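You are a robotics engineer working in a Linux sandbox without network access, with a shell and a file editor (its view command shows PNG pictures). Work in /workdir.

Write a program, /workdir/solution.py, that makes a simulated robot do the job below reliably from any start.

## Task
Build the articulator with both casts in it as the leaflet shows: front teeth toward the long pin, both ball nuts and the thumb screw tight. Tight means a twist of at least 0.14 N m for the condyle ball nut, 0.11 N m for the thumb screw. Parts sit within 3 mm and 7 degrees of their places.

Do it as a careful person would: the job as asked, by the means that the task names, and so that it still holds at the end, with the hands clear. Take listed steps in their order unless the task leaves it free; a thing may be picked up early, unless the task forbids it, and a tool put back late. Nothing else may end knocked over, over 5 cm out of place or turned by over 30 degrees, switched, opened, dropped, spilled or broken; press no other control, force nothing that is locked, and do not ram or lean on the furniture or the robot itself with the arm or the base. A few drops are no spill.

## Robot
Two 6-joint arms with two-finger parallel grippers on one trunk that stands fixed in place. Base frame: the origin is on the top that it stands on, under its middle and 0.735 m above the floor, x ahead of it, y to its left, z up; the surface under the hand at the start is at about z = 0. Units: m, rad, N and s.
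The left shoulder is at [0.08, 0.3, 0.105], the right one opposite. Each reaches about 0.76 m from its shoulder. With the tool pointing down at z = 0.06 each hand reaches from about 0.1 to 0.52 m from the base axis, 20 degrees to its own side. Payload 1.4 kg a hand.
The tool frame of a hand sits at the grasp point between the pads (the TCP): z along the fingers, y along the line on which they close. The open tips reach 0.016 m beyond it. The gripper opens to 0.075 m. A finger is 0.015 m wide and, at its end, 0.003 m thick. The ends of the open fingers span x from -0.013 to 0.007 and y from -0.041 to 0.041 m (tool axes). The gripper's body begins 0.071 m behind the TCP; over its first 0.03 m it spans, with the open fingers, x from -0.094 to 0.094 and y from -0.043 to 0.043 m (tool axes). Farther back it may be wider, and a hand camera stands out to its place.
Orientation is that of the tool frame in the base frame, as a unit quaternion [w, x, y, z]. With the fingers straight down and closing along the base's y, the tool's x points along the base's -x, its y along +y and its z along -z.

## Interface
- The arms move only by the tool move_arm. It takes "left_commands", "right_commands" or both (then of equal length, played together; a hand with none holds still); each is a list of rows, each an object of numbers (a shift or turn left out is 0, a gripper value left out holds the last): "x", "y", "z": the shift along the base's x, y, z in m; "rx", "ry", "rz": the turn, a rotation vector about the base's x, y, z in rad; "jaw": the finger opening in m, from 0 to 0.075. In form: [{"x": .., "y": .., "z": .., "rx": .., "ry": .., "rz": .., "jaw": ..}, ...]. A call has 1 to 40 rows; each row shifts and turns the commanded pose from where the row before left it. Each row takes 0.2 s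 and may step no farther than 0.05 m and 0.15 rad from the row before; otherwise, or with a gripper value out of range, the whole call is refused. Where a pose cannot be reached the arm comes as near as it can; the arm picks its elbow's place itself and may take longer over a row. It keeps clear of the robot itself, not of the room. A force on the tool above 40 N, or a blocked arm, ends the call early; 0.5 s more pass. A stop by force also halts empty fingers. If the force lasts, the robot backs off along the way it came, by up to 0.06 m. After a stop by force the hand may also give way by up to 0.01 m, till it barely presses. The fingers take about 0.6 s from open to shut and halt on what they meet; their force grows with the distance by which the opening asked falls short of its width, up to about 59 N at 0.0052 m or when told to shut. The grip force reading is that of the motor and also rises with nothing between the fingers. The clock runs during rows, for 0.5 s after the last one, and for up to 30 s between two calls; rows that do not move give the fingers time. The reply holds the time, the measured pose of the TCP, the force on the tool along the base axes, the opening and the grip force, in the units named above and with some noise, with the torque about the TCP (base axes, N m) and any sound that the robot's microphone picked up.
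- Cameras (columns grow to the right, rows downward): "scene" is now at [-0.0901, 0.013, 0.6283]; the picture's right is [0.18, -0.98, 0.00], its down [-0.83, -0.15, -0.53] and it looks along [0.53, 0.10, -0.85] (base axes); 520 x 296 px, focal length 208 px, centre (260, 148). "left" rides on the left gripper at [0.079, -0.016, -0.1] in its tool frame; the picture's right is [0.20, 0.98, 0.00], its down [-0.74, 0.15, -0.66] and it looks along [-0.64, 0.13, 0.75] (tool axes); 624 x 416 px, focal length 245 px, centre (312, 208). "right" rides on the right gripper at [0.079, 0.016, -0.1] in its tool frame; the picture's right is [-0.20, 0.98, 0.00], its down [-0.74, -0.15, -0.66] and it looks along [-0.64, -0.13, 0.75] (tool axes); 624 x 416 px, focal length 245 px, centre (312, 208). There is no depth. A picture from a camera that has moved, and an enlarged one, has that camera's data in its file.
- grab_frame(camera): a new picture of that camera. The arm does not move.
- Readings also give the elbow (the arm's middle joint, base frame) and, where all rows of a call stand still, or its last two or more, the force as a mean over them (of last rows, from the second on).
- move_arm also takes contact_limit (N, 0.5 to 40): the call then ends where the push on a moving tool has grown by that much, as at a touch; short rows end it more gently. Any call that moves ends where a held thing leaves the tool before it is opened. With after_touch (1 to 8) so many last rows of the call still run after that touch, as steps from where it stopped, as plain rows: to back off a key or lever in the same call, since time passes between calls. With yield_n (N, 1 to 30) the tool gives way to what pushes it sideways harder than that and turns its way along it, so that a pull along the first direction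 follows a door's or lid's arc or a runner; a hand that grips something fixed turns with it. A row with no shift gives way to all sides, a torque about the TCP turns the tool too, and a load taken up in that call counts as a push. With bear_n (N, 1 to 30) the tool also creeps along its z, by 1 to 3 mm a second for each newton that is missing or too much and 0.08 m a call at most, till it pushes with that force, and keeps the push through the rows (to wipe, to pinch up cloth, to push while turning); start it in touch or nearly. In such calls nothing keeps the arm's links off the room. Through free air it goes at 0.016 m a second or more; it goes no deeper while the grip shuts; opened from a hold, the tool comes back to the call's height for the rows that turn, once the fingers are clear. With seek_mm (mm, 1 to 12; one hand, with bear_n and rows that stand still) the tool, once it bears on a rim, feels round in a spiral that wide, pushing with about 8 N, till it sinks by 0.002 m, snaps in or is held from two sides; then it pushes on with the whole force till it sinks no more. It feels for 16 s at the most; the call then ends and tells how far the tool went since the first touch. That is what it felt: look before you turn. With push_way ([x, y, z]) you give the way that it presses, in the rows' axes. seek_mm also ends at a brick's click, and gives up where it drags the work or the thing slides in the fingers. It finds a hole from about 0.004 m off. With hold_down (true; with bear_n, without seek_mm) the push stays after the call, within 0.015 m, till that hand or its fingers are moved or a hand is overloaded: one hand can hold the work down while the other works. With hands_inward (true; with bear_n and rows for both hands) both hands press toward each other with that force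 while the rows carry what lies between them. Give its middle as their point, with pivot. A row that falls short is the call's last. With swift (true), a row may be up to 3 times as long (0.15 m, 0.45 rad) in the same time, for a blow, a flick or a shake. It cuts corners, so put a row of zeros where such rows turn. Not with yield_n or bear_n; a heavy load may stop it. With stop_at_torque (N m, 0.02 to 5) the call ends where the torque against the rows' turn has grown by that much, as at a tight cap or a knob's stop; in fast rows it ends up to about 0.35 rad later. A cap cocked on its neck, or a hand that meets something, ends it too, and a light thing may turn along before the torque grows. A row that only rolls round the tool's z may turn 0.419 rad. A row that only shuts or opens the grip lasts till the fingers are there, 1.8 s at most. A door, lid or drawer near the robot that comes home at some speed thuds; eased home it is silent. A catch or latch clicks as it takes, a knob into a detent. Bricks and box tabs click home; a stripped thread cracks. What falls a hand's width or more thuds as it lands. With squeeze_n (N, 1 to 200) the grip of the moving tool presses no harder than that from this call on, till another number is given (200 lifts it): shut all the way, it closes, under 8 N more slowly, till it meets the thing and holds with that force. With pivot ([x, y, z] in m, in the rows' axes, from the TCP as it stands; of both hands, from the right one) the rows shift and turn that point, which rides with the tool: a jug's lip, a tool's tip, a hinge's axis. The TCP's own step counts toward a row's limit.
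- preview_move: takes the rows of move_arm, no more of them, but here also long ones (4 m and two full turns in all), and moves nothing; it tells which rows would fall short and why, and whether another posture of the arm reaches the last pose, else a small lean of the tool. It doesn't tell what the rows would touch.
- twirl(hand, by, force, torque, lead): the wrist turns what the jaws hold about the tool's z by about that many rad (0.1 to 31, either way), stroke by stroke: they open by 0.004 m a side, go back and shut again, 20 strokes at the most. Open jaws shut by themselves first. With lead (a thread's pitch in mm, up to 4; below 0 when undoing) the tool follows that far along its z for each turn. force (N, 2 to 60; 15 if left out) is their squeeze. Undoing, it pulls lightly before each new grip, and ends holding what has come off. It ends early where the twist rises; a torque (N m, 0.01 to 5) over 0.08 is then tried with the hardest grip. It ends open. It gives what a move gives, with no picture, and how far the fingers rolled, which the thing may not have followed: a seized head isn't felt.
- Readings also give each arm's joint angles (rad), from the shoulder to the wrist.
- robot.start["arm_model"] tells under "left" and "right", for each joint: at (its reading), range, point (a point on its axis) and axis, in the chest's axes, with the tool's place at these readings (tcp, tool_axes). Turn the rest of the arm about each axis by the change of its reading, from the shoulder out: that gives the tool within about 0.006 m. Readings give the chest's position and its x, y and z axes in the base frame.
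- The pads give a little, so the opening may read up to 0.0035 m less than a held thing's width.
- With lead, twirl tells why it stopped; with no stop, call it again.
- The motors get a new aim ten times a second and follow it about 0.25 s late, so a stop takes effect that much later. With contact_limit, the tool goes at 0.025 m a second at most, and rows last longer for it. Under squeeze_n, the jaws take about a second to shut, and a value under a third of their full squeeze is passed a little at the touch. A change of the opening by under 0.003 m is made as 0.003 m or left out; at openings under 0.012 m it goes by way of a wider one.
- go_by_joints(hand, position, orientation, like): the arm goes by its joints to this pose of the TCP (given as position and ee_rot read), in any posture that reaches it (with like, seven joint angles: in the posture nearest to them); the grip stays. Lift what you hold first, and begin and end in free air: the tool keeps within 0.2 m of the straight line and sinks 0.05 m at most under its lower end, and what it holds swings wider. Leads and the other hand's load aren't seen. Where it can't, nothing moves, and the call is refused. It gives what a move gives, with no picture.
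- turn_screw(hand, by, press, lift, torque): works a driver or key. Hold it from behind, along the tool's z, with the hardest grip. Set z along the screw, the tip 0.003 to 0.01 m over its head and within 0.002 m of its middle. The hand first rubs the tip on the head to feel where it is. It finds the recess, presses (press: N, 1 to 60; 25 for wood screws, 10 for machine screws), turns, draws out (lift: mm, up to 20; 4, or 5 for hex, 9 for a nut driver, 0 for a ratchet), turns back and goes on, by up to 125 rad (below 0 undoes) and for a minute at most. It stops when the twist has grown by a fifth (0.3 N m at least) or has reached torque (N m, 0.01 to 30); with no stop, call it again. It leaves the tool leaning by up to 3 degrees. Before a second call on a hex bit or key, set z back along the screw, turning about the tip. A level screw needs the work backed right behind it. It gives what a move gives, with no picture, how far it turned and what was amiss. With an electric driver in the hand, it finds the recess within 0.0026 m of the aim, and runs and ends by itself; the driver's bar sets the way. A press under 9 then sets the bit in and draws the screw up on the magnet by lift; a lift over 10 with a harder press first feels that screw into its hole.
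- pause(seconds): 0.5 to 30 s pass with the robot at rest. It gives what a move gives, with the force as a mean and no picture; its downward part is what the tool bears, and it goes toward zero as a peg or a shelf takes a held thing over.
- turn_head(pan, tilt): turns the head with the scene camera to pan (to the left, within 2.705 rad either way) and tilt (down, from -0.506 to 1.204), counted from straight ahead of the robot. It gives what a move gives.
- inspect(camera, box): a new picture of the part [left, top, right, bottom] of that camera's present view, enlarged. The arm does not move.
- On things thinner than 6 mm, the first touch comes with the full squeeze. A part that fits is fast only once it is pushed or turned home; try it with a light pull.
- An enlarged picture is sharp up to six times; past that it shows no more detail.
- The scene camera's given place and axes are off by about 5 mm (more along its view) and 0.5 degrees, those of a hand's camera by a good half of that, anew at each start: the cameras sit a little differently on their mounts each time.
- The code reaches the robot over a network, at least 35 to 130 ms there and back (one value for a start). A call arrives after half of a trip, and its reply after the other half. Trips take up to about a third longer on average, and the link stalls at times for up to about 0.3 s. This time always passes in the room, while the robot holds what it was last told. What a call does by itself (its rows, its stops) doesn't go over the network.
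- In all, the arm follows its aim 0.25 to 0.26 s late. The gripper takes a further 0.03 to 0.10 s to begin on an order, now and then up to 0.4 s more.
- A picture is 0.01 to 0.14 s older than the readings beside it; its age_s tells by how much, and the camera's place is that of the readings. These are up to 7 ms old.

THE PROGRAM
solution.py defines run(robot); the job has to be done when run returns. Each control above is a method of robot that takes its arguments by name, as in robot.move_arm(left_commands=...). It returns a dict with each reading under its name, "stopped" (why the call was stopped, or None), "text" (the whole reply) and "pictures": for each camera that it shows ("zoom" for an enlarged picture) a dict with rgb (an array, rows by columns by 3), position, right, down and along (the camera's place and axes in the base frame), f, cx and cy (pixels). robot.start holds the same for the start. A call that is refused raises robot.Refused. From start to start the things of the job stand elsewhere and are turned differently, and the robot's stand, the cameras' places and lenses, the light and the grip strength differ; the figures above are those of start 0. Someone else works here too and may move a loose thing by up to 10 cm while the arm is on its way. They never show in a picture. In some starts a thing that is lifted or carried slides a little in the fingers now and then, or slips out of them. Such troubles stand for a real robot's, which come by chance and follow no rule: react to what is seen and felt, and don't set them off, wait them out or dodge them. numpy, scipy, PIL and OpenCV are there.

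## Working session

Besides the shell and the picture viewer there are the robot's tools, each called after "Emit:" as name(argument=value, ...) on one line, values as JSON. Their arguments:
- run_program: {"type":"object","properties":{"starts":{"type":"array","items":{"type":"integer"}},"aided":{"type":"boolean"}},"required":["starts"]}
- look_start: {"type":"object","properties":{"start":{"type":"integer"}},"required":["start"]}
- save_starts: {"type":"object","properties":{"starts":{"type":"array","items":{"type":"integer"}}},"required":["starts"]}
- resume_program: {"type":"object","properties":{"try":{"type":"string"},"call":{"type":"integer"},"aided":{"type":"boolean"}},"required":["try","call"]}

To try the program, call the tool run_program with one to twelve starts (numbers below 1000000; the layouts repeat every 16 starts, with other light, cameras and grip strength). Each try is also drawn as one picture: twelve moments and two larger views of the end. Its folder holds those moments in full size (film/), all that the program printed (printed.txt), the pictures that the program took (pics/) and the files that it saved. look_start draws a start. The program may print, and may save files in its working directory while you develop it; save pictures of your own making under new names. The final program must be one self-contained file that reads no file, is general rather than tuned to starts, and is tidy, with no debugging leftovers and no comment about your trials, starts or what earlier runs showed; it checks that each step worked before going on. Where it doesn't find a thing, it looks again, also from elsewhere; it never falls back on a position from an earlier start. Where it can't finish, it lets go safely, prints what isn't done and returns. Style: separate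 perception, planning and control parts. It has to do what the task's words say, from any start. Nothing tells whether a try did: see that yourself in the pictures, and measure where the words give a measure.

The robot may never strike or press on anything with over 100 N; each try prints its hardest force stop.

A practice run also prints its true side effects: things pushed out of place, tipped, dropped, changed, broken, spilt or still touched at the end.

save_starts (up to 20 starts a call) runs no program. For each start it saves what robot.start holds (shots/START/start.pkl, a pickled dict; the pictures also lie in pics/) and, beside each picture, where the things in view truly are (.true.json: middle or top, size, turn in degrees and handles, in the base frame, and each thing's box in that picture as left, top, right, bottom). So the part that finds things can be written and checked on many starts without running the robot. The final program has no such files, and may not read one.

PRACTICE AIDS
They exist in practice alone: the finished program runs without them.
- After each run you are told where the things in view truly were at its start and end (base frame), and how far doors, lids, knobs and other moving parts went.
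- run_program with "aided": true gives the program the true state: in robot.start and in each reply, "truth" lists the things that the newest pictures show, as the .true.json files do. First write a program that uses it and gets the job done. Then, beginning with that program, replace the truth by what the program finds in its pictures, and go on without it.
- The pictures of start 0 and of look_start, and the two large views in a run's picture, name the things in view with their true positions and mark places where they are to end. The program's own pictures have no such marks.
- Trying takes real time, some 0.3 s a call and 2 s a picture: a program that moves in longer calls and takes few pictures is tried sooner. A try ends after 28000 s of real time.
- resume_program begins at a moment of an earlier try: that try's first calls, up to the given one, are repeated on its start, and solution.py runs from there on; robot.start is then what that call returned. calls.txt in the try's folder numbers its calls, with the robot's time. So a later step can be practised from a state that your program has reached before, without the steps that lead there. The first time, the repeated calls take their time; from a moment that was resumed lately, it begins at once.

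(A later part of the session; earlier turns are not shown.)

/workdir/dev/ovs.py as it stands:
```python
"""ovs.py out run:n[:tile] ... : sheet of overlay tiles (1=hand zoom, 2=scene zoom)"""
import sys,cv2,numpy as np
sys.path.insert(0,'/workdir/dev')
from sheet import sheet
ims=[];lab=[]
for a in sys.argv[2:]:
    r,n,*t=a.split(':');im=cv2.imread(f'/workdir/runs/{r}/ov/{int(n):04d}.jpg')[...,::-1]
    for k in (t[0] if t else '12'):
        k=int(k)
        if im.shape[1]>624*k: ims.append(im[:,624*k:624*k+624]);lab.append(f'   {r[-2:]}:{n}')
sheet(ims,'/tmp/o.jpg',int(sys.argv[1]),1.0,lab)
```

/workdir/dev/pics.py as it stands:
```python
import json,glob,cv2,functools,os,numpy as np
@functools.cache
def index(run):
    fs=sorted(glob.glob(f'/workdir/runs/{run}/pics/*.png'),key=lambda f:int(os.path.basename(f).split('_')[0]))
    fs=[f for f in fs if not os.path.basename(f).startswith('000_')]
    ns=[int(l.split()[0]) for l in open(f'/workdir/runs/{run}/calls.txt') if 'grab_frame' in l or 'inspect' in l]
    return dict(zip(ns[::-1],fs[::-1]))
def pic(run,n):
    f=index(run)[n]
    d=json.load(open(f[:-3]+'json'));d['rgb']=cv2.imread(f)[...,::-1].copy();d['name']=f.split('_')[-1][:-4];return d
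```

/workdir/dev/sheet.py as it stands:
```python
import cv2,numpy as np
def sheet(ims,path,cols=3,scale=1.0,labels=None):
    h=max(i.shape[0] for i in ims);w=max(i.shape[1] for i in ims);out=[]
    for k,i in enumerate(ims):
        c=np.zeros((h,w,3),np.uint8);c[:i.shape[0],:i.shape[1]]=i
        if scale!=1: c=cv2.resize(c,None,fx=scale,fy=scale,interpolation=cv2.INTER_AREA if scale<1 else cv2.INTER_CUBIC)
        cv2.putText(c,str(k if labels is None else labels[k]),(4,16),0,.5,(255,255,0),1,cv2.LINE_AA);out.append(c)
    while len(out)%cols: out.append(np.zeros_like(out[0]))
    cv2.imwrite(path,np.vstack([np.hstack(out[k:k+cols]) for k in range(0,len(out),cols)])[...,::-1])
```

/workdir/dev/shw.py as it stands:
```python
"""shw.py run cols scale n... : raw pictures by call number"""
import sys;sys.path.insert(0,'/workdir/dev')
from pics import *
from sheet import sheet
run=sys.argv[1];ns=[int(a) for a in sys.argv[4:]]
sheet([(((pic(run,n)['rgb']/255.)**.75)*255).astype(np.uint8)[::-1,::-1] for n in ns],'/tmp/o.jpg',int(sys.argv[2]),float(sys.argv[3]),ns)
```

```bash
cd /workdir/dev; cat src/i_fit.py
```

```text
class Picking:
    """Takes a part up with a planned grasp, looking on the way."""

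    def __init__(self, scene, arm, part, grasp):
        self.scene, self.arm, self.hand, self.part, self.grasp = scene, arm, arm.hand, part, grasp
        self.planned = part.T

    def goal(self, height=0.0):
        T = self.part.T
        return shifted((upright(T) if lean_of(T) < 3 * DEG else T) @ self.grasp.hold, height * UP)

    def look(self):
        part = self.part
        if not self.scene.confirms(self.scene.look(self.hand, part), part):
            self.scene.lose(part)
        if not part.pose_known or norm(part.position - self.planned[:3, 3]) > 10 * MM:
            raise Mishap(f"the {part.name} is not where it was")

    def run(self):
        arm, hand, part, grip = self.arm, self.hand, self.part, self.grasp.grip
        height = highest(part.shape, part.T) + 22 * MM - lowest(FINGERS[1], self.goal())
        above = arm.planner.raised(hand, hand.reading_for(self.goal()), self.goal(height)[2, 3])
        arm.travel(above, self.grasp.opening)
        self.look()
        arm.move(self.goal(height - 15 * MM))
        for lift in (4, 0, 0):
            arm.settle(self.goal(lift * MM), 1.0, 0.8 + lift, 0.7)
            self.look()
            if near(difference(hand.T, self.goal()), 1.2, 1.0, 1.0):
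                break
        arm.grip(0.0, squeeze_n=part.kind.squeeze)
        if not grip.fits(hand.width):
            arm.grip(self.grasp.opening)
            raise Mishap(f"the fingers missed the {part.name}")
        self.scene.take_up(hand, part, grip)
        arm.withdraw(Planner.LIFT)
        self.scene.look(hand, part)


class Fitting:
    """Brings the part that an arm holds down onto its seat."""

    HOVER = 3 * MM

    def __init__(self, scene, arm):
        self.scene, self.arm, self.hand, self.part = scene, arm, arm.hand, arm.hand.load
        self.touch, self.rest = self.part.kind.travel, self.part.kind.thread
        self.leans, self.landing = (0.0,), None

    def seat(self):
        return self.scene.seat(self.part)

    def goal(self, height):
        """The hand's true pose with the part so high above its seat."""
        return shifted(self.seat() @ self.landing, height * UP) @ inverse(self.part.local)

    def height(self):
        return self.part.position[2] - self.seat()[2, 3]

    def joint(self):
        cloud = self.part.shape.cloud
        low = apply(self.part.T, cloud[cloud[:, 2] < 40 * MM])
        return np.r_[low, low - 20 * MM * UP]

    def look(self, slide=0.5):
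        scene = self.scene
        self.part.loosen(slide, 1.6 * slide)
        scene.base.loosen(0.5, 0.3)
        scene.named(self.part.kind.on).loosen(0.2, 0.3)
        fit = scene.look(self.hand, self.part, self.joint, overhead=True)
        if not fit.trusted or not scene.base.pose_known:
            scene.lose(scene.base)
            raise Mishap("the articulator is not where it was")

    def arrive(self):
        berth = Berth(self.seat(), self.touch, self.leans)
        self.landing = self.arm.planner.landing(self.hand, berth)
        self.arm.travel(self.hand.reading_for(self.goal(self.touch + Planner.ARRIVAL)))
        self.look(1.5)

    def align(self, height):
        for k in range(4):
            self.arm.settle(self.goal(height), 0.6, 1.6, 0.6)
            self.look()
            if near(difference(self.hand.T, self.goal(height)), 0.7 + 0.1 * k, 2.2, 0.9):
                break

    def sink(self, height, stride=3 * MM, stir=0.0):
        """Goes down to a height, stirs round in a circle there if asked, and trembles."""
        read = self.hand.reading_for(self.goal(height))
        ring = [shifted(read, stir * rot_z(a)[0]) for a in np.arange(12) * math.pi / 4 if stir]
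        self.arm.follow(self.arm.line(read, stride) + ring + self.arm.shaking(read))
        self.look()

    def get_past(self, ledge):
        """Lines the part up above a height at which it may catch, and sinks it below that."""
        for attempt in range(5):
            self.align(ledge + self.HOVER)
            for stir in (0.0, 2 * MM)[:attempt + 1]:
                self.sink(ledge - 5 * MM, stir=stir)
                if self.height() < ledge - 2 * MM:
                    return
            self.arm.move(shifted(self.hand.T, 6 * MM * UP))
        raise Mishap(f"the {self.part.name} doesn't go on")

    def lower(self):
        self.get_past(self.touch)
        while (before := self.height()) > self.rest + 16 * MM:
            aim = max(self.rest + 6 * MM, before - 22 * MM)
            self.sink(aim, 5 * MM)
            if self.height() > aim + 7 * MM:
                self.get_past(self.height())
        for deeper, stir in ((2 * MM, 0.0), (5 * MM, 1.5 * MM)):
            if self.height() > self.rest + 0.7 * MM + stir:
                self.sink(self.rest - deeper, stir=stir)
        if self.height() > self.rest + 3.5 * MM:
            self.get_past(self.height())
            self.sink(self.rest - 2 * MM)

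    def hand_over(self):
        self.scene.add_to_base(self.part)

    def release(self):
        scene, arm, hand, part = self.scene, self.arm, self.hand, self.part
        arm.follow([between(arm.aim, hand.read, 0.7)])
        hand.load = None
        self.hand_over()
        arm.grip(min(WIDEST, hand.width + 1.5 * MM + RELEASE))
        arm.withdraw()
        if not scene.confirms(scene.look(hand, part, overhead=True), part):
            scene.lose(part)

    def run(self):
        self.arrive()
        self.lower()
        self.release()
        if not self.scene.is_seated(self.part):
            raise Mishap(f"the {self.part.name} doesn't sit right")


class SettingDown(Fitting):
    """Leaves the part that an arm holds at a berth, away from the articulator."""

    def __init__(self, scene, arm, berth):
        super().__init__(scene, arm)
        self.berth, self.touch, self.rest, self.leans = berth, berth.travel, 0.0, berth.leans

    def seat(self):
        return self.berth.T

    def height(self):
        shape = self.part.shape
        return lowest(shape, self.part.T) - lowest(shape, self.seat() @ self.landing)

    def hand_over(self):
        self.part.parent, self.part.local = None, self.seat() @ upright(self.landing)
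        if not self.part.kind.turns:
            self.part.local = self.seat()
        self.part.cov = recast(resting(3, 4, 0.4, 0.4), self.part.T[:3, :3])

    def run(self):
        self.arrive()
        self.lower()
        self.release()
```

```bash
cd /workdir; awk '$1>=1030 && $1<=1350' runs/023_start65/log.txt | grep -v -E "confirm" | cut -c1-200 | awk 'NR<=75'
```

```text
1030 1515s    m l=10 [.3 -.2 .5 -.1 .3 .2] F [-1 2 -1] T 0.0 w 38.7 0  
1032 1515s   look l 2 0.91 [-.1 -.1 .1]   base [1.9 .3 1.5]
1033 1517s    m squeeze=40.0 l=2 [.3 -.1 .2 -.1 .1 .2] F [0 -1 0] T 0.01 w 23.7 34  
1034 1519s    m l=5 [.3 .4 .7 -.0 -.0 -.0] F [-0 3 -1] T -0.01 w 23.7 34  
1036 1519s   look l 2 0.91 [-.0 -.3 -.3] load 0.97/203 mv 0.1,0.1  base [1.8 .4 1.5]
1036 1519s == checkpoint place thumb screw
1036 1519s !! TEST DROP thumb screw
1037 1521s    m l=3 [-105.5 -306.2 -35.6 -2.3 -.7 -30.2] F [3 -10 3] T 0.0 w 23.7 34  
1038 1523s    m l=2 [-106.1 -306.2 -36.9 -2.3 -.7 -30.3] F [-0 1 -0] T 0.01 w 35.6 0  
1039 1524s    m l=2 [-106.1 -307.6 -6.6 -3.2 -1.4 -30.3] F [0 1 -2] T -0.04 w 35.6 0  
1040 1526s    m l=1 [-106.2 -306.5 -10.9 -2.6 -1.0 -30.2] F [-0 1 -1] T 0.0 w 0.0 44  
1041 1527s    m l=1 [-.1 -.3 .6 -.2 -.0 -.0] F [-1 2 -1] T -0.03 w 0.0 44  
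1041 1527s !! Trying again: the thumb screw slipped out of the fingers.
1041 1527s == checkpoint recover 
1042 1528s    m l=2 [.0 -.1 3.0 -.3 -.1 -.1] F [-1 5 -2] T -0.01 w 9.9 0  
1043 1529s    m l=2 [.1 -1.5 -2.6 .3 .1 .2] F [2 -5 3] T -0.05 w 9.9 0  
1044 1530s    m r=2 [.1 .6 .4 .1 .1 -.3] F [-0 -0 -1] T 0.03 w 22.9 0  
1045 1538s    m l=40 [72.3 -16.1 5.2 1.3 -.5 -11.7] F [2 3 3] T 0.08 w 9.9 0  
1046 1540s    m l=5 [-.1 .3 .5 -.7 .3 -.2] F [0 -1 -1] T -0.01 w 9.9 0  
1047 1543s    m r=14 [1.7 .2 2.5 .3 -.4 -.4] F [2 -0 0] T 0.02 w 74.9 0  
1048 1543s   look r 1 0.92 [.5 -1.5 -1.2]   base [.9 .9 1.4]
1049 1543s   verified [.85 .90] [259 -180 42] [-.0 .0 -1.0]
1050 1543s   verified [.69 .72] [279 -170 20] [-.9 -.4 .0]
1051 1543s   verified [.73 .74] [276 -166 9] [-.7 -.6 .4]
1051 1543s   search thumb screw [.88 .88 .86 .83 .57 .36 .91 .90 .89 .52 .44] True [259 -180 25][-.0 .0 -1.0]
1051 1543s == checkpoint pick thumb screw
1051 1543s   grasp right tilt 155 heading 86 width 25/39 via [285 -72 20] [-.6 .8 .0] 51s
1052 1583s    m r=14 [-2.2 -1.4 1.6 .2 .1 -.5] F [2 1 0] T -0.06 w 39.8 0  
1054 1583s   look r 2 0.89 [-.1 -1.1 -.3]   base [1.4 1.3 1.5]
1055 1585s    m r=3 [-.2 1.7 2.0 .1 -.3 .7] F [0 1 0] T 0.04 w 39.8 0  
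1056 1588s    m r=14 [-.7 .6 -.1 .1 -.1 .3] F [-1 -0 -0] T -0.04 w 39.8 0  
1057 1591s    m r=10 [-.5 .2 -.1 .1 .0 .1] F [-1 -1 -0] T 0.02 w 39.8 0  
1059 1591s   look r 2 0.90 [-.1 1.0 -1.8]   base [1.1 1.3 1.4]
1060 1594s    m r=10 [.7 .7 -.3 -.1 -.1 .1] F [0 0 0] T -0.01 w 39.8 0  
1062 1594s   look r 2 0.91 [-.2 -.1 -.2]   base [1.1 1.2 1.4]
1063 1597s    m squeeze=40.0 r=2 [.1 .4 -.1 -.0 -.0 .0] F [0 -0 0] T 0.04 w 23.9 34  
1064 1598s    m r=5 [-.4 -.3 -2.4 -.3 .2 .1] F [-1 -1 -1] T 0.0 w 23.9 34  
1066 1598s   look r 2 0.85 [-.1 -.3 -.9] load 0.94/220 mv 0.3,0.6  base [1.0 1.0 1.4]
1067 1606s    m r=33 [-2.1 -1.3 .0 -.1 .1 -.3] F [-1 -1 -0] T 0.03 w 23.9 34  
1070 1606s   look r 3 0.93 [-.1 -3.8 -.0] load 0.96/266 mv 2.2,1.6  base [.9 .5 1.3]
1071 1610s    m r=11 [-.2 -.5 -1.3 -.3 .1 .0] F [-2 -1 -0] T 0.0 w 23.9 34  
1074 1610s   look r 3 0.91 [-.2 .3 .3] load 0.96/264 mv 0.3,0.3  base [1.2 .5 1.1]
1075 1614s    m r=12 [.5 1.3 1.0 .5 .1 -.0] F [-0 0 0] T 0.03 w 23.9 34  
1078 1614s   look r 3 0.92 [-.3 -.0 -.1] load 0.97/259 mv 0.4,0.8  base [1.2 .2 1.1]
1079 1616s    m r=1 [-.1 .9 .2 .3 -.0 .0] F [-1 -0 -0] T -0.01 w 23.9 35  
1080 1618s    m r=2 [-.1 .9 .2 .3 -.0 .0] F [-2 -1 -0] T 0.01 w 34.1 0  
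1081 1619s    m r=5 [-.4 .4 -2.4 -.0 .1 .2] F [-0 -0 -1] T 0.02 w 34.1 0  
1083 1619s   catch_up thumb screw [9.7 -7.1 -9.5 19.8 13.0 -2.1]
1084 1619s   look r 3 0.93 [-.3 .4 -.0]   base [1.0 .2 1.1]
1085 1626s    m r=24 [1.0 2.3 .2 .4 .1 -.0] F [1 0 0] T 0.03 w 74.6 0  
1086 1626s   look r 1 0.88 [.4 -.5 -.5]   base [.9 .8 1.2]
1087 1626s   verified [.90 0.96] [295 -79 11] [-.6 .7 .4]
1087 1626s   search thumb screw [.81 .74 .58 .82 .81 .74 .70 .68 .68 .87 .54] True [285 -66 17][-.6 .7 .4]
1087 1626s == checkpoint pick thumb screw
1087 1626s   grasp left tilt 42 heading -53 width 25/39 via [255 -223 22] [.0 .0 1.0] 2s
1088 1638s    m r=19 [-1.5 1.7 -.9 .0 .2 .1] F [-1 1 -1] T 0.0 w 74.6 0  
1089 1646s    m l=35 [-1.1 -1.6 5.0 -.0 -.2 -.1] F [0 -1 0] T -0.01 w 39.0 0  
1091 1646s   look l 2 0.93 [.2 -.9 -1.4]   base [.6 .9 1.2]
1092 1648s    m l=3 [-.4 .2 1.5 -.4 .2 -.4] F [-0 -0 0] T -0.03 w 39.0 0  
1093 1651s    m l=13 [1.0 .8 -1.5 .2 .0 -.0] F [-0 1 -0] T 0.0 w 39.0 0  
1094 1653s    m l=10 [-.2 -.6 -1.0 -.1 .1 -.0] F [1 -1 1] T -0.01 w 39.0 0  
1096 1653s   look l 2 0.93 [1.6 .8 -.3]   base [1.5 .7 1.0]
1097 1657s    m l=10 [-.2 -.0 1.5 -.1 -.1 .2] F [1 -1 0] T 0.0 w 39.0 0  
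1098 1659s    m l=10 [-.7 .7 -.1 .3 .1 -.4] F [-2 2 -1] T 0.0 w 39.0 0  
1100 1659s   look l 2 0.92 [-.1 .0 -.1]   base [1.9 .6 .9]
1101 1662s    m squeeze=40.0 l=2 [-.1 .4 -.1 -.0 .1 .1] F [0 -0 0] T 0.02 w 23.9 34  
1102 1664s    m l=5 [-.0 1.2 -5.5 .5 .3 .1] F [0 0 0] T -0.01 w 23.9 34  
1104 1664s   look l 2 0.90 [-.1 -.5 -.2] load 1.00/101 mv 1.1,1.3  base [1.5 .7 .9]
1105 1672s    m l=38 [20.3 26.2 3.3 -11.6 5.2 13.9] F [-0 11 -2] T 0.02 w 23.9 34  left OUT: row 33 (row 33: the arm would meet the other arm; short by 0.008 m and 0.07 rad)
1105 1672s !! Trying again: the left arm stopped short.
1105 1672s == checkpoint recover 
1106 1673s    m l=2 [-.2 -.1 .3 .0 -.0 -.1] F [-0 3 -1] T -0.02 w 23.9 34  
1107 1674s    m l=2 [.3 -.2 .8 .1 -.0 -.3] F [-0 3 -1] T -0.01 w 23.9 34  
1108 1675s    m l=6 [20.1 26.1 4.7 -11.5 5.2 13.4] F [1 3 -1] T 0.0 w 23.9 34  left OUT: row 1 (row 1: the arm would meet the other arm; short by 0.007 m and 0.07 rad)
1109 1676s    m l=2 [.0 .0 .0 .0 .0 .0] F [0 3 -0] T 0.03 w 23.9 35  
```

```bash
cd /workdir; awk '$1>=845 && $1<=905' runs/023_start67/log.txt | cut -c1-200 | head -70; grep -n "stopped\|out of reach" runs/023_start67/calls.txt | head -5 | cut -c1-400
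```

```text
845 1171s   look r 2 0.94 [.0 .4 .1]   base [-.5 1.3 .1]
845 1171s   confirm incisal pin 0.97/317
846 1173s    m squeeze=40.0 r=2 [.1 .4 .2 .1 -.0 .0] F [0 -0 -1] T -0.01 w 13.4 34  
847 1174s    m r=6 [-1.3 -.3 -3.2 -.2 .3 .2] F [-0 -1 -2] T 0.02 w 13.4 34  
849 1174s   look r 2 0.89 [-.2 -.6 -.3] load 0.97/346 mv 2.0,0.9  base [-1.0 1.4 .2]
849 1174s == checkpoint place incisal pin
849 1174s !! TEST DROP incisal pin
850 1176s    m r=3 [45.6 -325.7 -74.9 -.6 1.4 -53.6] F [2 1 0] T 0.01 w 13.4 34  
851 1177s    m r=2 [45.8 -325.9 -74.8 -.8 1.2 -53.6] F [0 -0 -1] T -0.03 w 25.4 0  
852 1178s    m r=2 [46.7 -325.4 -49.9 -.2 .8 -53.3] F [-0 1 1] T -0.02 w 25.4 0  
853 1179s    m r=1 [46.2 -325.2 -49.6 -.4 1.0 -53.1] F [-1 -1 -2] T 0.0 w 0.0 10  
854 1180s    m r=1 [.0 .0 .0 -.0 -.0 -.0] F [0 -1 -1] T -0.02 w 0.0 10  
854 1180s !! Trying again: the incisal pin slipped out of the fingers.
854 1180s == checkpoint recover 
855 1181s    m l=2 [.5 -.2 1.0 -.0 -.0 -.0] F [-1 -1 -1] T 0.0 w 61.9 0  
856 1182s    m r=2 [.0 -.1 .0 .0 .0 -.1] F [-0 -0 -1] T 0.02 w 9.9 0  
857 1183s    m r=2 [.0 .0 .0 .0 -.0 -.0] F [-0 -1 -0] T 0.02 w 9.9 0  
858 1185s    m r=7 [-1.1 .7 1.0 -.1 -.2 .0] F [-1 0 -1] T -0.03 w 74.6 0  
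859 1185s   look r 1 0.87 [1.1 .1 -.8]   base [-.1 1.3 .3]
860 1185s   verified [.80 .82] [297 -180 11] [-1.0 -.2 .0]
861 1185s   verified [.45 .47] [208 -99 3] [-.1 -1.0 .0]
862 1185s   verified [.45 .48] [207 -100 3] [-.1 -1.0 .0]
862 1185s   search incisal pin [.69 .58 .56 .30 .25] True [243 -194 12][-1.0 -.2 .0]
862 1185s == checkpoint pick incisal pin
862 1185s   grasp right tilt 80 heading 14 width 15/29 via [276 -227 8] [.0 .0 1.0] 1s
863 1190s    m r=9 [1.2 -.2 2.4 .2 -.0 .3] F [-0 -0 1] T 0.01 w 28.6 0  
865 1190s   look r 2 0.87 [1.2 -.5 .2]   base [.2 1.7 .1]
865 1190s   confirm incisal pin 0.81/256
866 1192s    m r=4 [.4 .7 .2 .3 .2 .1] F [2 0 2] T 0.05 w 28.6 0  
867 1195s    m r=11 [.5 .3 -.2 .0 .1 .1] F [-0 1 1] T 0.0 w 28.6 0  
869 1195s   catch_up incisal pin [4.0 -1.8 18.1 -.0 -13.2 -1.3]
869 1195s   look r 2 0.88 [.3 .1 -.6]   base [.1 1.6 .1]
869 1195s   confirm incisal pin 0.92/254
869 1195s !! Trying again: the incisal pin is not where it was.
869 1195s == checkpoint recover 
870 1197s    m l=2 [.1 -.9 1.0 .0 -.0 .0] F [-1 -1 -1] T 0.02 w 61.9 0  
871 1198s    m r=3 [-1.5 -.5 -2.6 -.2 .3 .1] F [-0 0 -1] T 0.0 w 28.6 0  
872 1200s    m r=9 [.1 -1.3 -2.9 -.3 .2 -.5] F [0 1 -1] T -0.03 w 75.0 0  
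873 1200s   look r 1 0.74 [.7 -.1 -.2]  {'upper arm': (0.55, 127), 'incisal pin': (0.6, 58)}
874 1200s   verified [.87 .91] [298 -185 38] [-.9 -.2 -.4]
875 1200s   verified [.50 .27] [201 -99 4] [.1 -1.0 .0]
876 1200s   verified [.45 .48] [199 -100 12] [-.0 -1.0 .0]
876 1200s   search incisal pin [.71 .69 .60 .85 .26] True [247 -194 17][-.9 -.2 -.4]
876 1200s == checkpoint pick incisal pin
876 1200s   grasp right tilt 77 heading 8 width 15/29 via [276 -227 8] [.0 .0 1.0] 1s
877 1205s    m r=9 [-.7 1.3 1.2 .2 .3 .2] F [1 0 0] T 0.02 w 29.1 0  
879 1205s   look r 2 0.91 [.1 -1.1 -1.2]   base [.1 1.3 .2]
879 1205s   confirm incisal pin 0.88/347
879 1205s !! Trying again: the incisal pin is not where it was.
879 1205s == checkpoint recover 
880 1207s    m l=2 [.4 -.2 .8 -.2 .0 -.0] F [-0 -1 -1] T -0.02 w 61.9 0  
881 1208s    m r=2 [-.5 .7 .0 -.0 -.0 .1] F [-0 -1 -0] T 0.01 w 29.1 0  
882 1210s    m r=9 [-.3 .6 -.3 -.0 -.1 -.0] F [-2 -1 -2] T -0.06 w 75.0 0  
883 1210s   look r 1 0.80 [-.3 -.0 .3]   base [.2 1.2 .2]
884 1210s   verified [.91 0.96] [289 -190 59] [-.8 -.1 -.5]
884 1210s   search incisal pin [.59 .59 .58 .78 .23] True [242 -197 31][-.8 -.1 -.5]
884 1210s == checkpoint pick incisal pin
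884 1210s   grasp right tilt 81 heading 9 width 15/29 via [276 -227 8] [.0 .0 1.0] 1s
885 1215s    m r=9 [-.8 -.3 1.1 .0 .2 .1] F [0 0 1] T 0.03 w 29.1 0  
887 1215s   look r 2 0.86 [-.2 -.0 .3]   base [.2 1.4 .2]
887 1215s   confirm incisal pin 0.81/356
888 1217s    m r=2 [-.3 1.0 1.1 .4 -.2 .3] F [1 -1 1] T 0.03 w 29.1 0  
889 1219s    m r=18 [-.0 1.1 21.2 .3 -.3 .2] F [-2 2 2] T 0.0 w 29.1 0  right OUT: row 7 (row 7: the arm would meet the robot's body; short by 0.005 m and 0.0 rad)
889 1219s !! Trying again: the right arm stopped short.
889 1219s == checkpoint recover 
890 1220s    m l=2 [-.6 -.5 .5 -.3 -.0 -.0] F [-1 -2 -1] T -0.01 w 61.9 0  
891 1221s    m r=2 [.1 -.1 -1.3 .0 -.0 -.0] F [-1 0 1] T -0.04 w 29.1 0  
892 1223s    m r=10 [.1 -1.3 -4.2 -.6 -.4 -.2] F [-1 0 -2] T -0.06 w 75.0 0  
893 1223s   look r 1 0.81 [-.4 .1 -.1]   base [.3 1.2 .2]
894 1223s   verified [.92 0.97] [289 -190 59] [-.8 -.1 -.5]
```

```bash
cd /workdir; awk '$1>=1105 && $1<=1350' runs/023_start65/log.txt | grep -E "OUT|==|!!|grasp|search" | cut -c1-230 | head -70; python3 dev/ovs.py 2 023_start67:887:0 023_start67:887:1 023_start65:1104:0 023_start65:1048:0; cp /tmp/o.jpg /tmp/o1.jpg; awk '$1>=765 && $1<=800' runs/023_start68/log.txt | grep -E "verif|search|look|!!" | cut -c1-200 | head -30
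```

```text
1105 1672s    m l=38 [20.3 26.2 3.3 -11.6 5.2 13.9] F [-0 11 -2] T 0.02 w 23.9 34  left OUT: row 33 (row 33: the arm would meet the other arm; short by 0.008 m and 0.07 rad)
1105 1672s !! Trying again: the left arm stopped short.
1105 1672s == checkpoint recover 
1108 1675s    m l=6 [20.1 26.1 4.7 -11.5 5.2 13.4] F [1 3 -1] T 0.0 w 23.9 34  left OUT: row 1 (row 1: the arm would meet the other arm; short by 0.007 m and 0.07 rad)
1155 1722s   search thumb screw [.72 .71 .70 .76 .74 .69 .76 .68 .58 .81 .59] True [359 -161 16][.2 .9 .3]
1155 1722s == checkpoint pick thumb screw
1155 1722s   grasp right tilt 54 heading 82 width 25/39 via [254 -223 22] [.0 .0 1.0] 2s
1176 1759s    m r=11 [-.0 -.3 5.1 -.3 -.7 -.1] F [0 1 1] T -0.04 w 23.9 34  right OUT: row 2 (row 2: the arm would meet the robot's body; short by 0.004 m and 0.017 rad)
1176 1759s !! Trying again: the right arm stopped short.
1176 1759s == checkpoint recover 
1203 1793s    m r=10 [-.4 -2.1 3.0 -.7 -.4 -1.1] F [1 -2 0] T 0.01 w 23.9 34  right OUT: row 3 (row 3: the arm would meet the robot's body; short by 0.003 m and 0.017 rad)
1237 1821s   search thumb screw [.83 .81 .66 .76 .68 .68 .64 .63 .60 .89 .53] True [359 -151 11][.9 .1 .4]
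1237 1821s == checkpoint pick thumb screw
1237 1821s   grasp right tilt 54 heading 6 width 25/39 via [254 -223 22] [.0 .0 1.0] 2s
1295 1910s    m r=11 [-1.5 .7 4.8 2.4 1.1 -.8] F [-0 1 1] T 0.01 w 23.9 34  right OUT: row 2 (row 2: the arm would meet the robot's body; short by 0.006 m and 0.035 rad)
1295 1910s !! Trying again: the right arm stopped short.
1295 1910s == checkpoint recover 
1303 1916s    m r=11 [-.9 -1.8 6.6 -.3 .5 .4] F [1 -1 0] T 0.01 w 23.9 35  right OUT: row 1 (row 1: the arm would meet the robot's body; short by 0.004 m and 0.0 rad)
1305 1920s    m r=16 [-9.7 .9 13.3 -31.5 -12.5 -14.0] F [-2 -1 -0] T 0.0 w 23.9 35  right OUT: row 14 (row 14: joint 4 at its end (1 is at the shoulder); short by 0.005 m and 0.035 rad)
1307 1922s    m r=13 [-9.7 -7.0 8.8 -25.3 -22.8 -54.9] F [-2 -1 -1] T -0.02 w 23.9 34  right OUT: row 2 (row 2: joint 4 at its end (1 is at the shoulder); short by 0.002 m and 0.07 rad)
1333 1949s    m r=17 [47.5 46.4 -84.5 -.3 30.6 -42.5] F [1 0 -0] T 0.02 w 74.6 0  right OUT: row 6 (row 6: joint 4 at its end (1 is at the shoulder); short by 0.01 m and 0.07 rad)
1333 1949s !! Trying again: the right arm stopped short.
1333 1949s == checkpoint recover 
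1336 1952s    m r=12 [75.7 13.9 -82.8 -3.4 30.6 -49.8] F [2 1 -1] T -0.03 w 74.6 0  right OUT: row 1 (row 1: joint 4 at its end (1 is at the shoulder); short by 0.008 m and 0.052 rad)
1336 1952s !! Trying again: the right arm stopped short.
1336 1952s == checkpoint recover 
1339 1955s    m r=12 [68.4 31.7 -79.0 -1.9 30.0 -41.3] F [2 0 -1] T -0.03 w 74.6 0  right OUT: row 1 (row 1: joint 4 at its end (1 is at the shoulder); short by 0.009 m and 0.07 rad)
1339 1955s !! Trying again: the right arm stopped short.
1339 1955s == checkpoint recover 
1342 1958s    m r=12 [71.5 20.8 -73.9 -1.4 29.0 -38.3] F [-2 -1 -1] T -0.04 w 74.6 0  right OUT: row 1 (row 1: joint 4 at its end (1 is at the shoulder); short by 0.006 m and 0.052 rad)
1342 1958s !! Trying again: the right arm stopped short.
1342 1958s == checkpoint recover 
1345 1961s    m r=10 [43.4 29.2 -71.3 .3 28.5 -29.3] F [5 2 1] T -0.06 w 74.6 0  right OUT: row 1 (row 1: joint 4 at its end (1 is at the shoulder); short by 0.007 m and 0.052 rad)
1345 1961s !! Trying again: the right arm stopped short.
1345 1961s == checkpoint recover 
1347 1963s !! Stopped: the thumb screw could not be fitted
1347 1963s == checkpoint end
1350 1968s !! not done: 1 ['thumb screw']
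766 1162s   look l 2 0.85 [.3 .1 -.6] load 0.97/415 mv 0.9,0.5  base [-1.0 .9 -.2]
766 1162s !! TEST DROP lower plate
771 1170s !! Trying again: the lower plate slipped out of the fingers.
776 1176s   look l 1 0.93 [-.1 1.8 -.4]  
777 1176s   verified [.43 .41] [204 360 8] [-.1 .0 1.0]
778 1176s   verified [.48 .41] [199 354 16] [-.1 -.1 1.0]
779 1176s   verified [.32 .28] [314 185 38] [.0 -.1 1.0]
779 1176s   search lower plate [.62 .61 .60 .43 .38] False 
780 1176s   verified [.39 .36] [351 148 8] [.0 .0 1.0]
781 1176s   verified [.51 .47] [203 356 8] [-.0 .0 1.0]
781 1176s   search lower plate [.63 .61 .24] False 
783 1181s   look l 1 0.93 [-.1 -.5 .3]  
784 1181s   verified [.49 .47] [202 358 14] [-.0 .1 1.0]
784 1181s   search lower plate [.65 .60 .59 .25 .21] False 
785 1181s   verified [.48 .43] [202 356 8] [.0 -.0 1.0]
785 1181s   search lower plate [.63 .26 .26] False 
787 1184s   look l 1 0.92 [-.0 .2 .1]  
788 1184s   verified [.53 .49] [203 359 12] [-.1 -.0 1.0]
789 1184s   verified [.38 .34] [181 349 12] [.1 .1 1.0]
789 1184s   search lower plate [.60 .51 .50 .41 .30] False 
789 1184s   search lower plate [.26 .26 .23] False 
791 1189s   look l 1 0.89 [-.7 -.2 -.1]  
791 1189s   search lower plate [.20 .00] False 
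792 1189s   verified [.41 .37] [426 384 7] [.0 .0 1.0]
793 1189s   verified [.43 .40] [433 353 7] [.0 .0 1.0]
794 1189s   verified [.44 .41] [430 364 7] [.0 .0 1.0]
794 1189s   search lower plate [.63 .59 .58] False 
796 1194s   look l 1 0.93 [-.2 .4 .0]  
797 1194s   verified [.47 .42] [199 359 5] [.0 .0 1.0]
798 1194s   verified [.44 .40] [203 360 5] [-.0 .0 1.0]
```

View /tmp/o1.jpg

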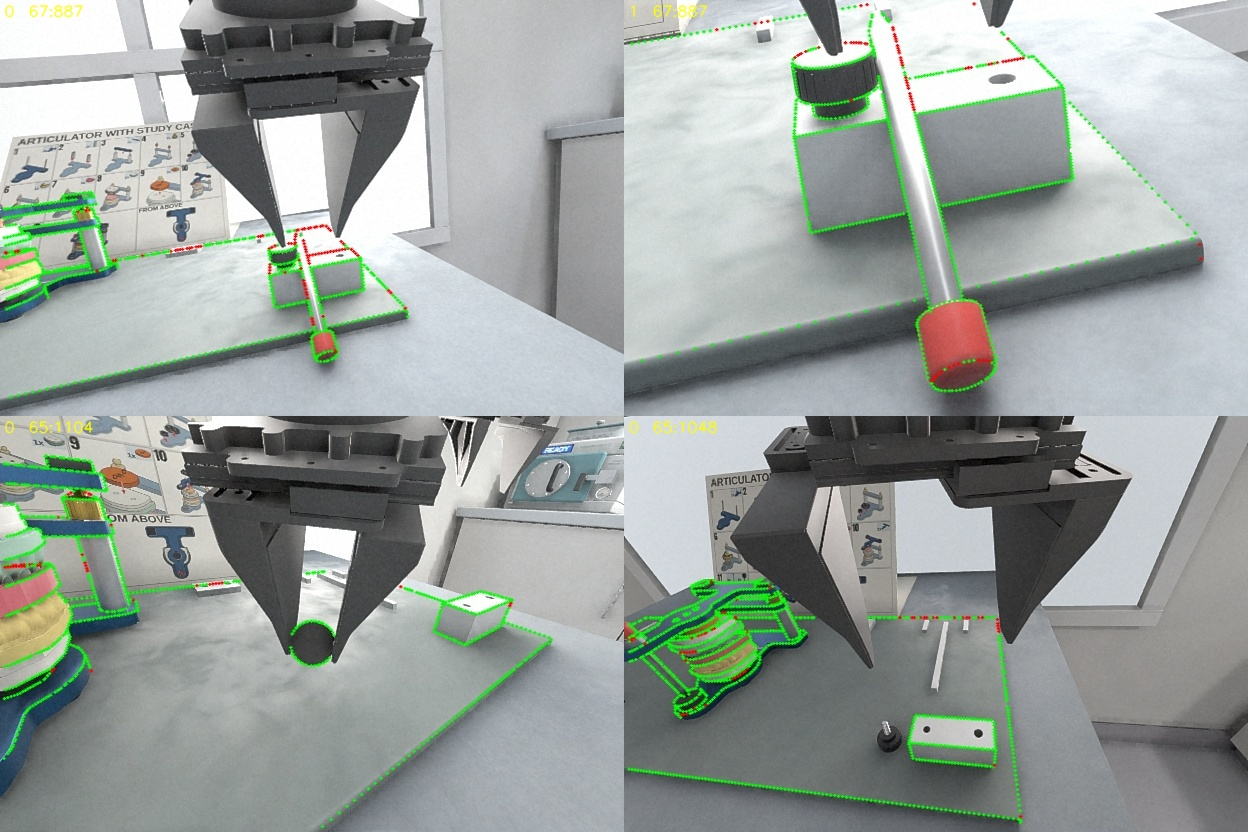

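```bash
cd /workdir; python3 shw.py 023_start68 2 1.0 776 777 783 784 2>&1 | tail -1; cat shw.py | head -30; cat dev/src/e_hand.py
```

```text
python3.13: can't open file '/workdir/shw.py': [Errno 2] No such file or directory
def camera_pose(picture):
    u, _, vt = np.linalg.svd(np.c_[picture["right"], picture["down"], picture["along"]])
    return pose(u @ vt, picture["position"])


def tool_pose(reply, side):
    w, x, y, z = reply[side + "_ee_rot"]
    return pose(Rotation.from_quat([x, y, z, w]).as_matrix(), reply[side + "_position"])


class Deviation:
    """Learns, as a Gaussian process, how a hand's true pose differs from the one that is read."""

    USUAL = np.array([0.0, 0.0, 1.8, 1.1, 0.0, 0.0])
    SMOOTH, SMOOTH_RANGE = spread(2.5, 0.5), 0.8
    DRIFT, DRIFT_RANGE = spread(0.8, 0.25), 0.5
    NOISE = spread(0.15, 0.04)
    MEMORY = 36

    def __init__(self, chain):
        self.chain, self.seen, self.travel = chain, [], 0.0
        self.inverse = self.weights = None

    def describe(self, read):
        """The effects of joint offsets and gains, and of offsets in the base and in the tool."""
        q = self.chain.joints(read)
        J = self.chain.jacobian(q)
        effects = np.c_[J * 1.0 * DEG, J * (q - self.USUAL) * 0.7 * DEG, np.sqrt(spread(4, 1.8)),
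                        np.kron(np.eye(2), read[:3, :3]) @ np.sqrt(spread(1.5, 0.8))]
        return effects, q, self.travel

    def kernel(self, these, those):
        (A, qa, ta), (B, qb, tb) = ([np.array(x) for x in zip(*side)] for side in (these, those))
        apart = (((qa[:, None] - qb) * [1, 1, 1, 1, 1, 0.5]) ** 2).sum(2)
        return (np.concatenate(A) @ np.concatenate(B).T
                + np.kron(np.exp(-0.5 * apart / self.SMOOTH_RANGE ** 2), self.SMOOTH)
                + np.kron(np.exp(-np.abs(ta[:, None] - tb) / self.DRIFT_RANGE), self.DRIFT))

    def learn(self, read, true, cov):
        self.seen.append((self.describe(read), difference(read, true), cov + self.NOISE))
        if len(self.seen) > self.MEMORY:
            q = np.array([s[0][1] for s in self.seen])
            apart = np.linalg.norm(q[:, None] - q, axis=2) + 9 * np.tril(np.ones((len(q),) * 2))
            del self.seen[int(np.argmin(apart[:-4].min(1)))]
        places, errors, noises = zip(*self.seen)
        self.inverse = np.linalg.inv(self.kernel(places, places) + block_diag(*noises))
        self.weights = self.inverse @ np.concatenate(errors)

    def predict(self, read):
        here = [self.describe(read)]
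        cov = self.kernel(here, here) + self.NOISE
        if not self.seen:
            return np.zeros(6), cov
        across = self.kernel(here, [s[0] for s in self.seen])
        return across @ self.weights, cov - across @ self.inverse @ across.T


class Hand(Body):
    """A gripper at its true pose, with its fingers, its camera and what it holds."""

    def __init__(self, side, start):
        super().__init__(side)
        self.side = side
        base_axis = start["arm_model"][side]["point"][0]
        self.chain = Chain([base_axis[0], base_axis[1], start["chest position"][2]])
        self.deviation = Deviation(self.chain)
        self.read = tool_pose(start, side)
        self.stated_mount = inverse(self.read) @ camera_pose(start["pictures"][side])
        self.fingers = [Body(side, shape, parent=self) for side, shape in FINGERS.items()]
        self.wrist = Body("wrist", wrist_shape(self.stated_mount[1, 3] / MM), parent=self)
        self.links = [Body("link", shape) for shape in LINKS]
        self.camera = Camera(self.stated_mount.copy(), spread(3, 0.3), self, self.links)
        self.load, self.load_width, self.width = None, 0.0, 0.0
        self.update(start)

    def update(self, reply):
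        self.width = reply[self.side + "_grip_width"]
        for finger in self.fingers:
            finger.local = pose(None, [0, finger.name * self.width / 2, 0])
        self.set_reading(tool_pose(reply, self.side))

    def set_reading(self, read):
        q = self.chain.joints(read)
        self.deviation.travel += norm(q - self.chain.joints(self.read)) + 0.002
        self.read = read
        for link, frame in zip(self.links, self.chain.frames(q)):
            link.local = frame
        error, cov = self.deviation.predict(read)
        self.local = moved(read, error)
        self.cov = recast(cov, self.local[:3, :3])

    def error_near(self, point):
        """The usual difference from the read to the true pose, for work at about this point."""
        heading = math.atan2(*(point - self.chain.foot)[1::-1])
        read = pose(tool_axes(heading, 20 * DEG), point + 30 * MM * UP)
        return self.deviation.predict(read)[0]

    def reading_for(self, T):
        """What will be read when the hand is truly at T."""
        read = moved(T, difference(self.local, self.read))
        for _ in range(2):
            read = moved(T, -self.deviation.predict(read)[0])
        return readcat: shw.py: No such file or directory
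```

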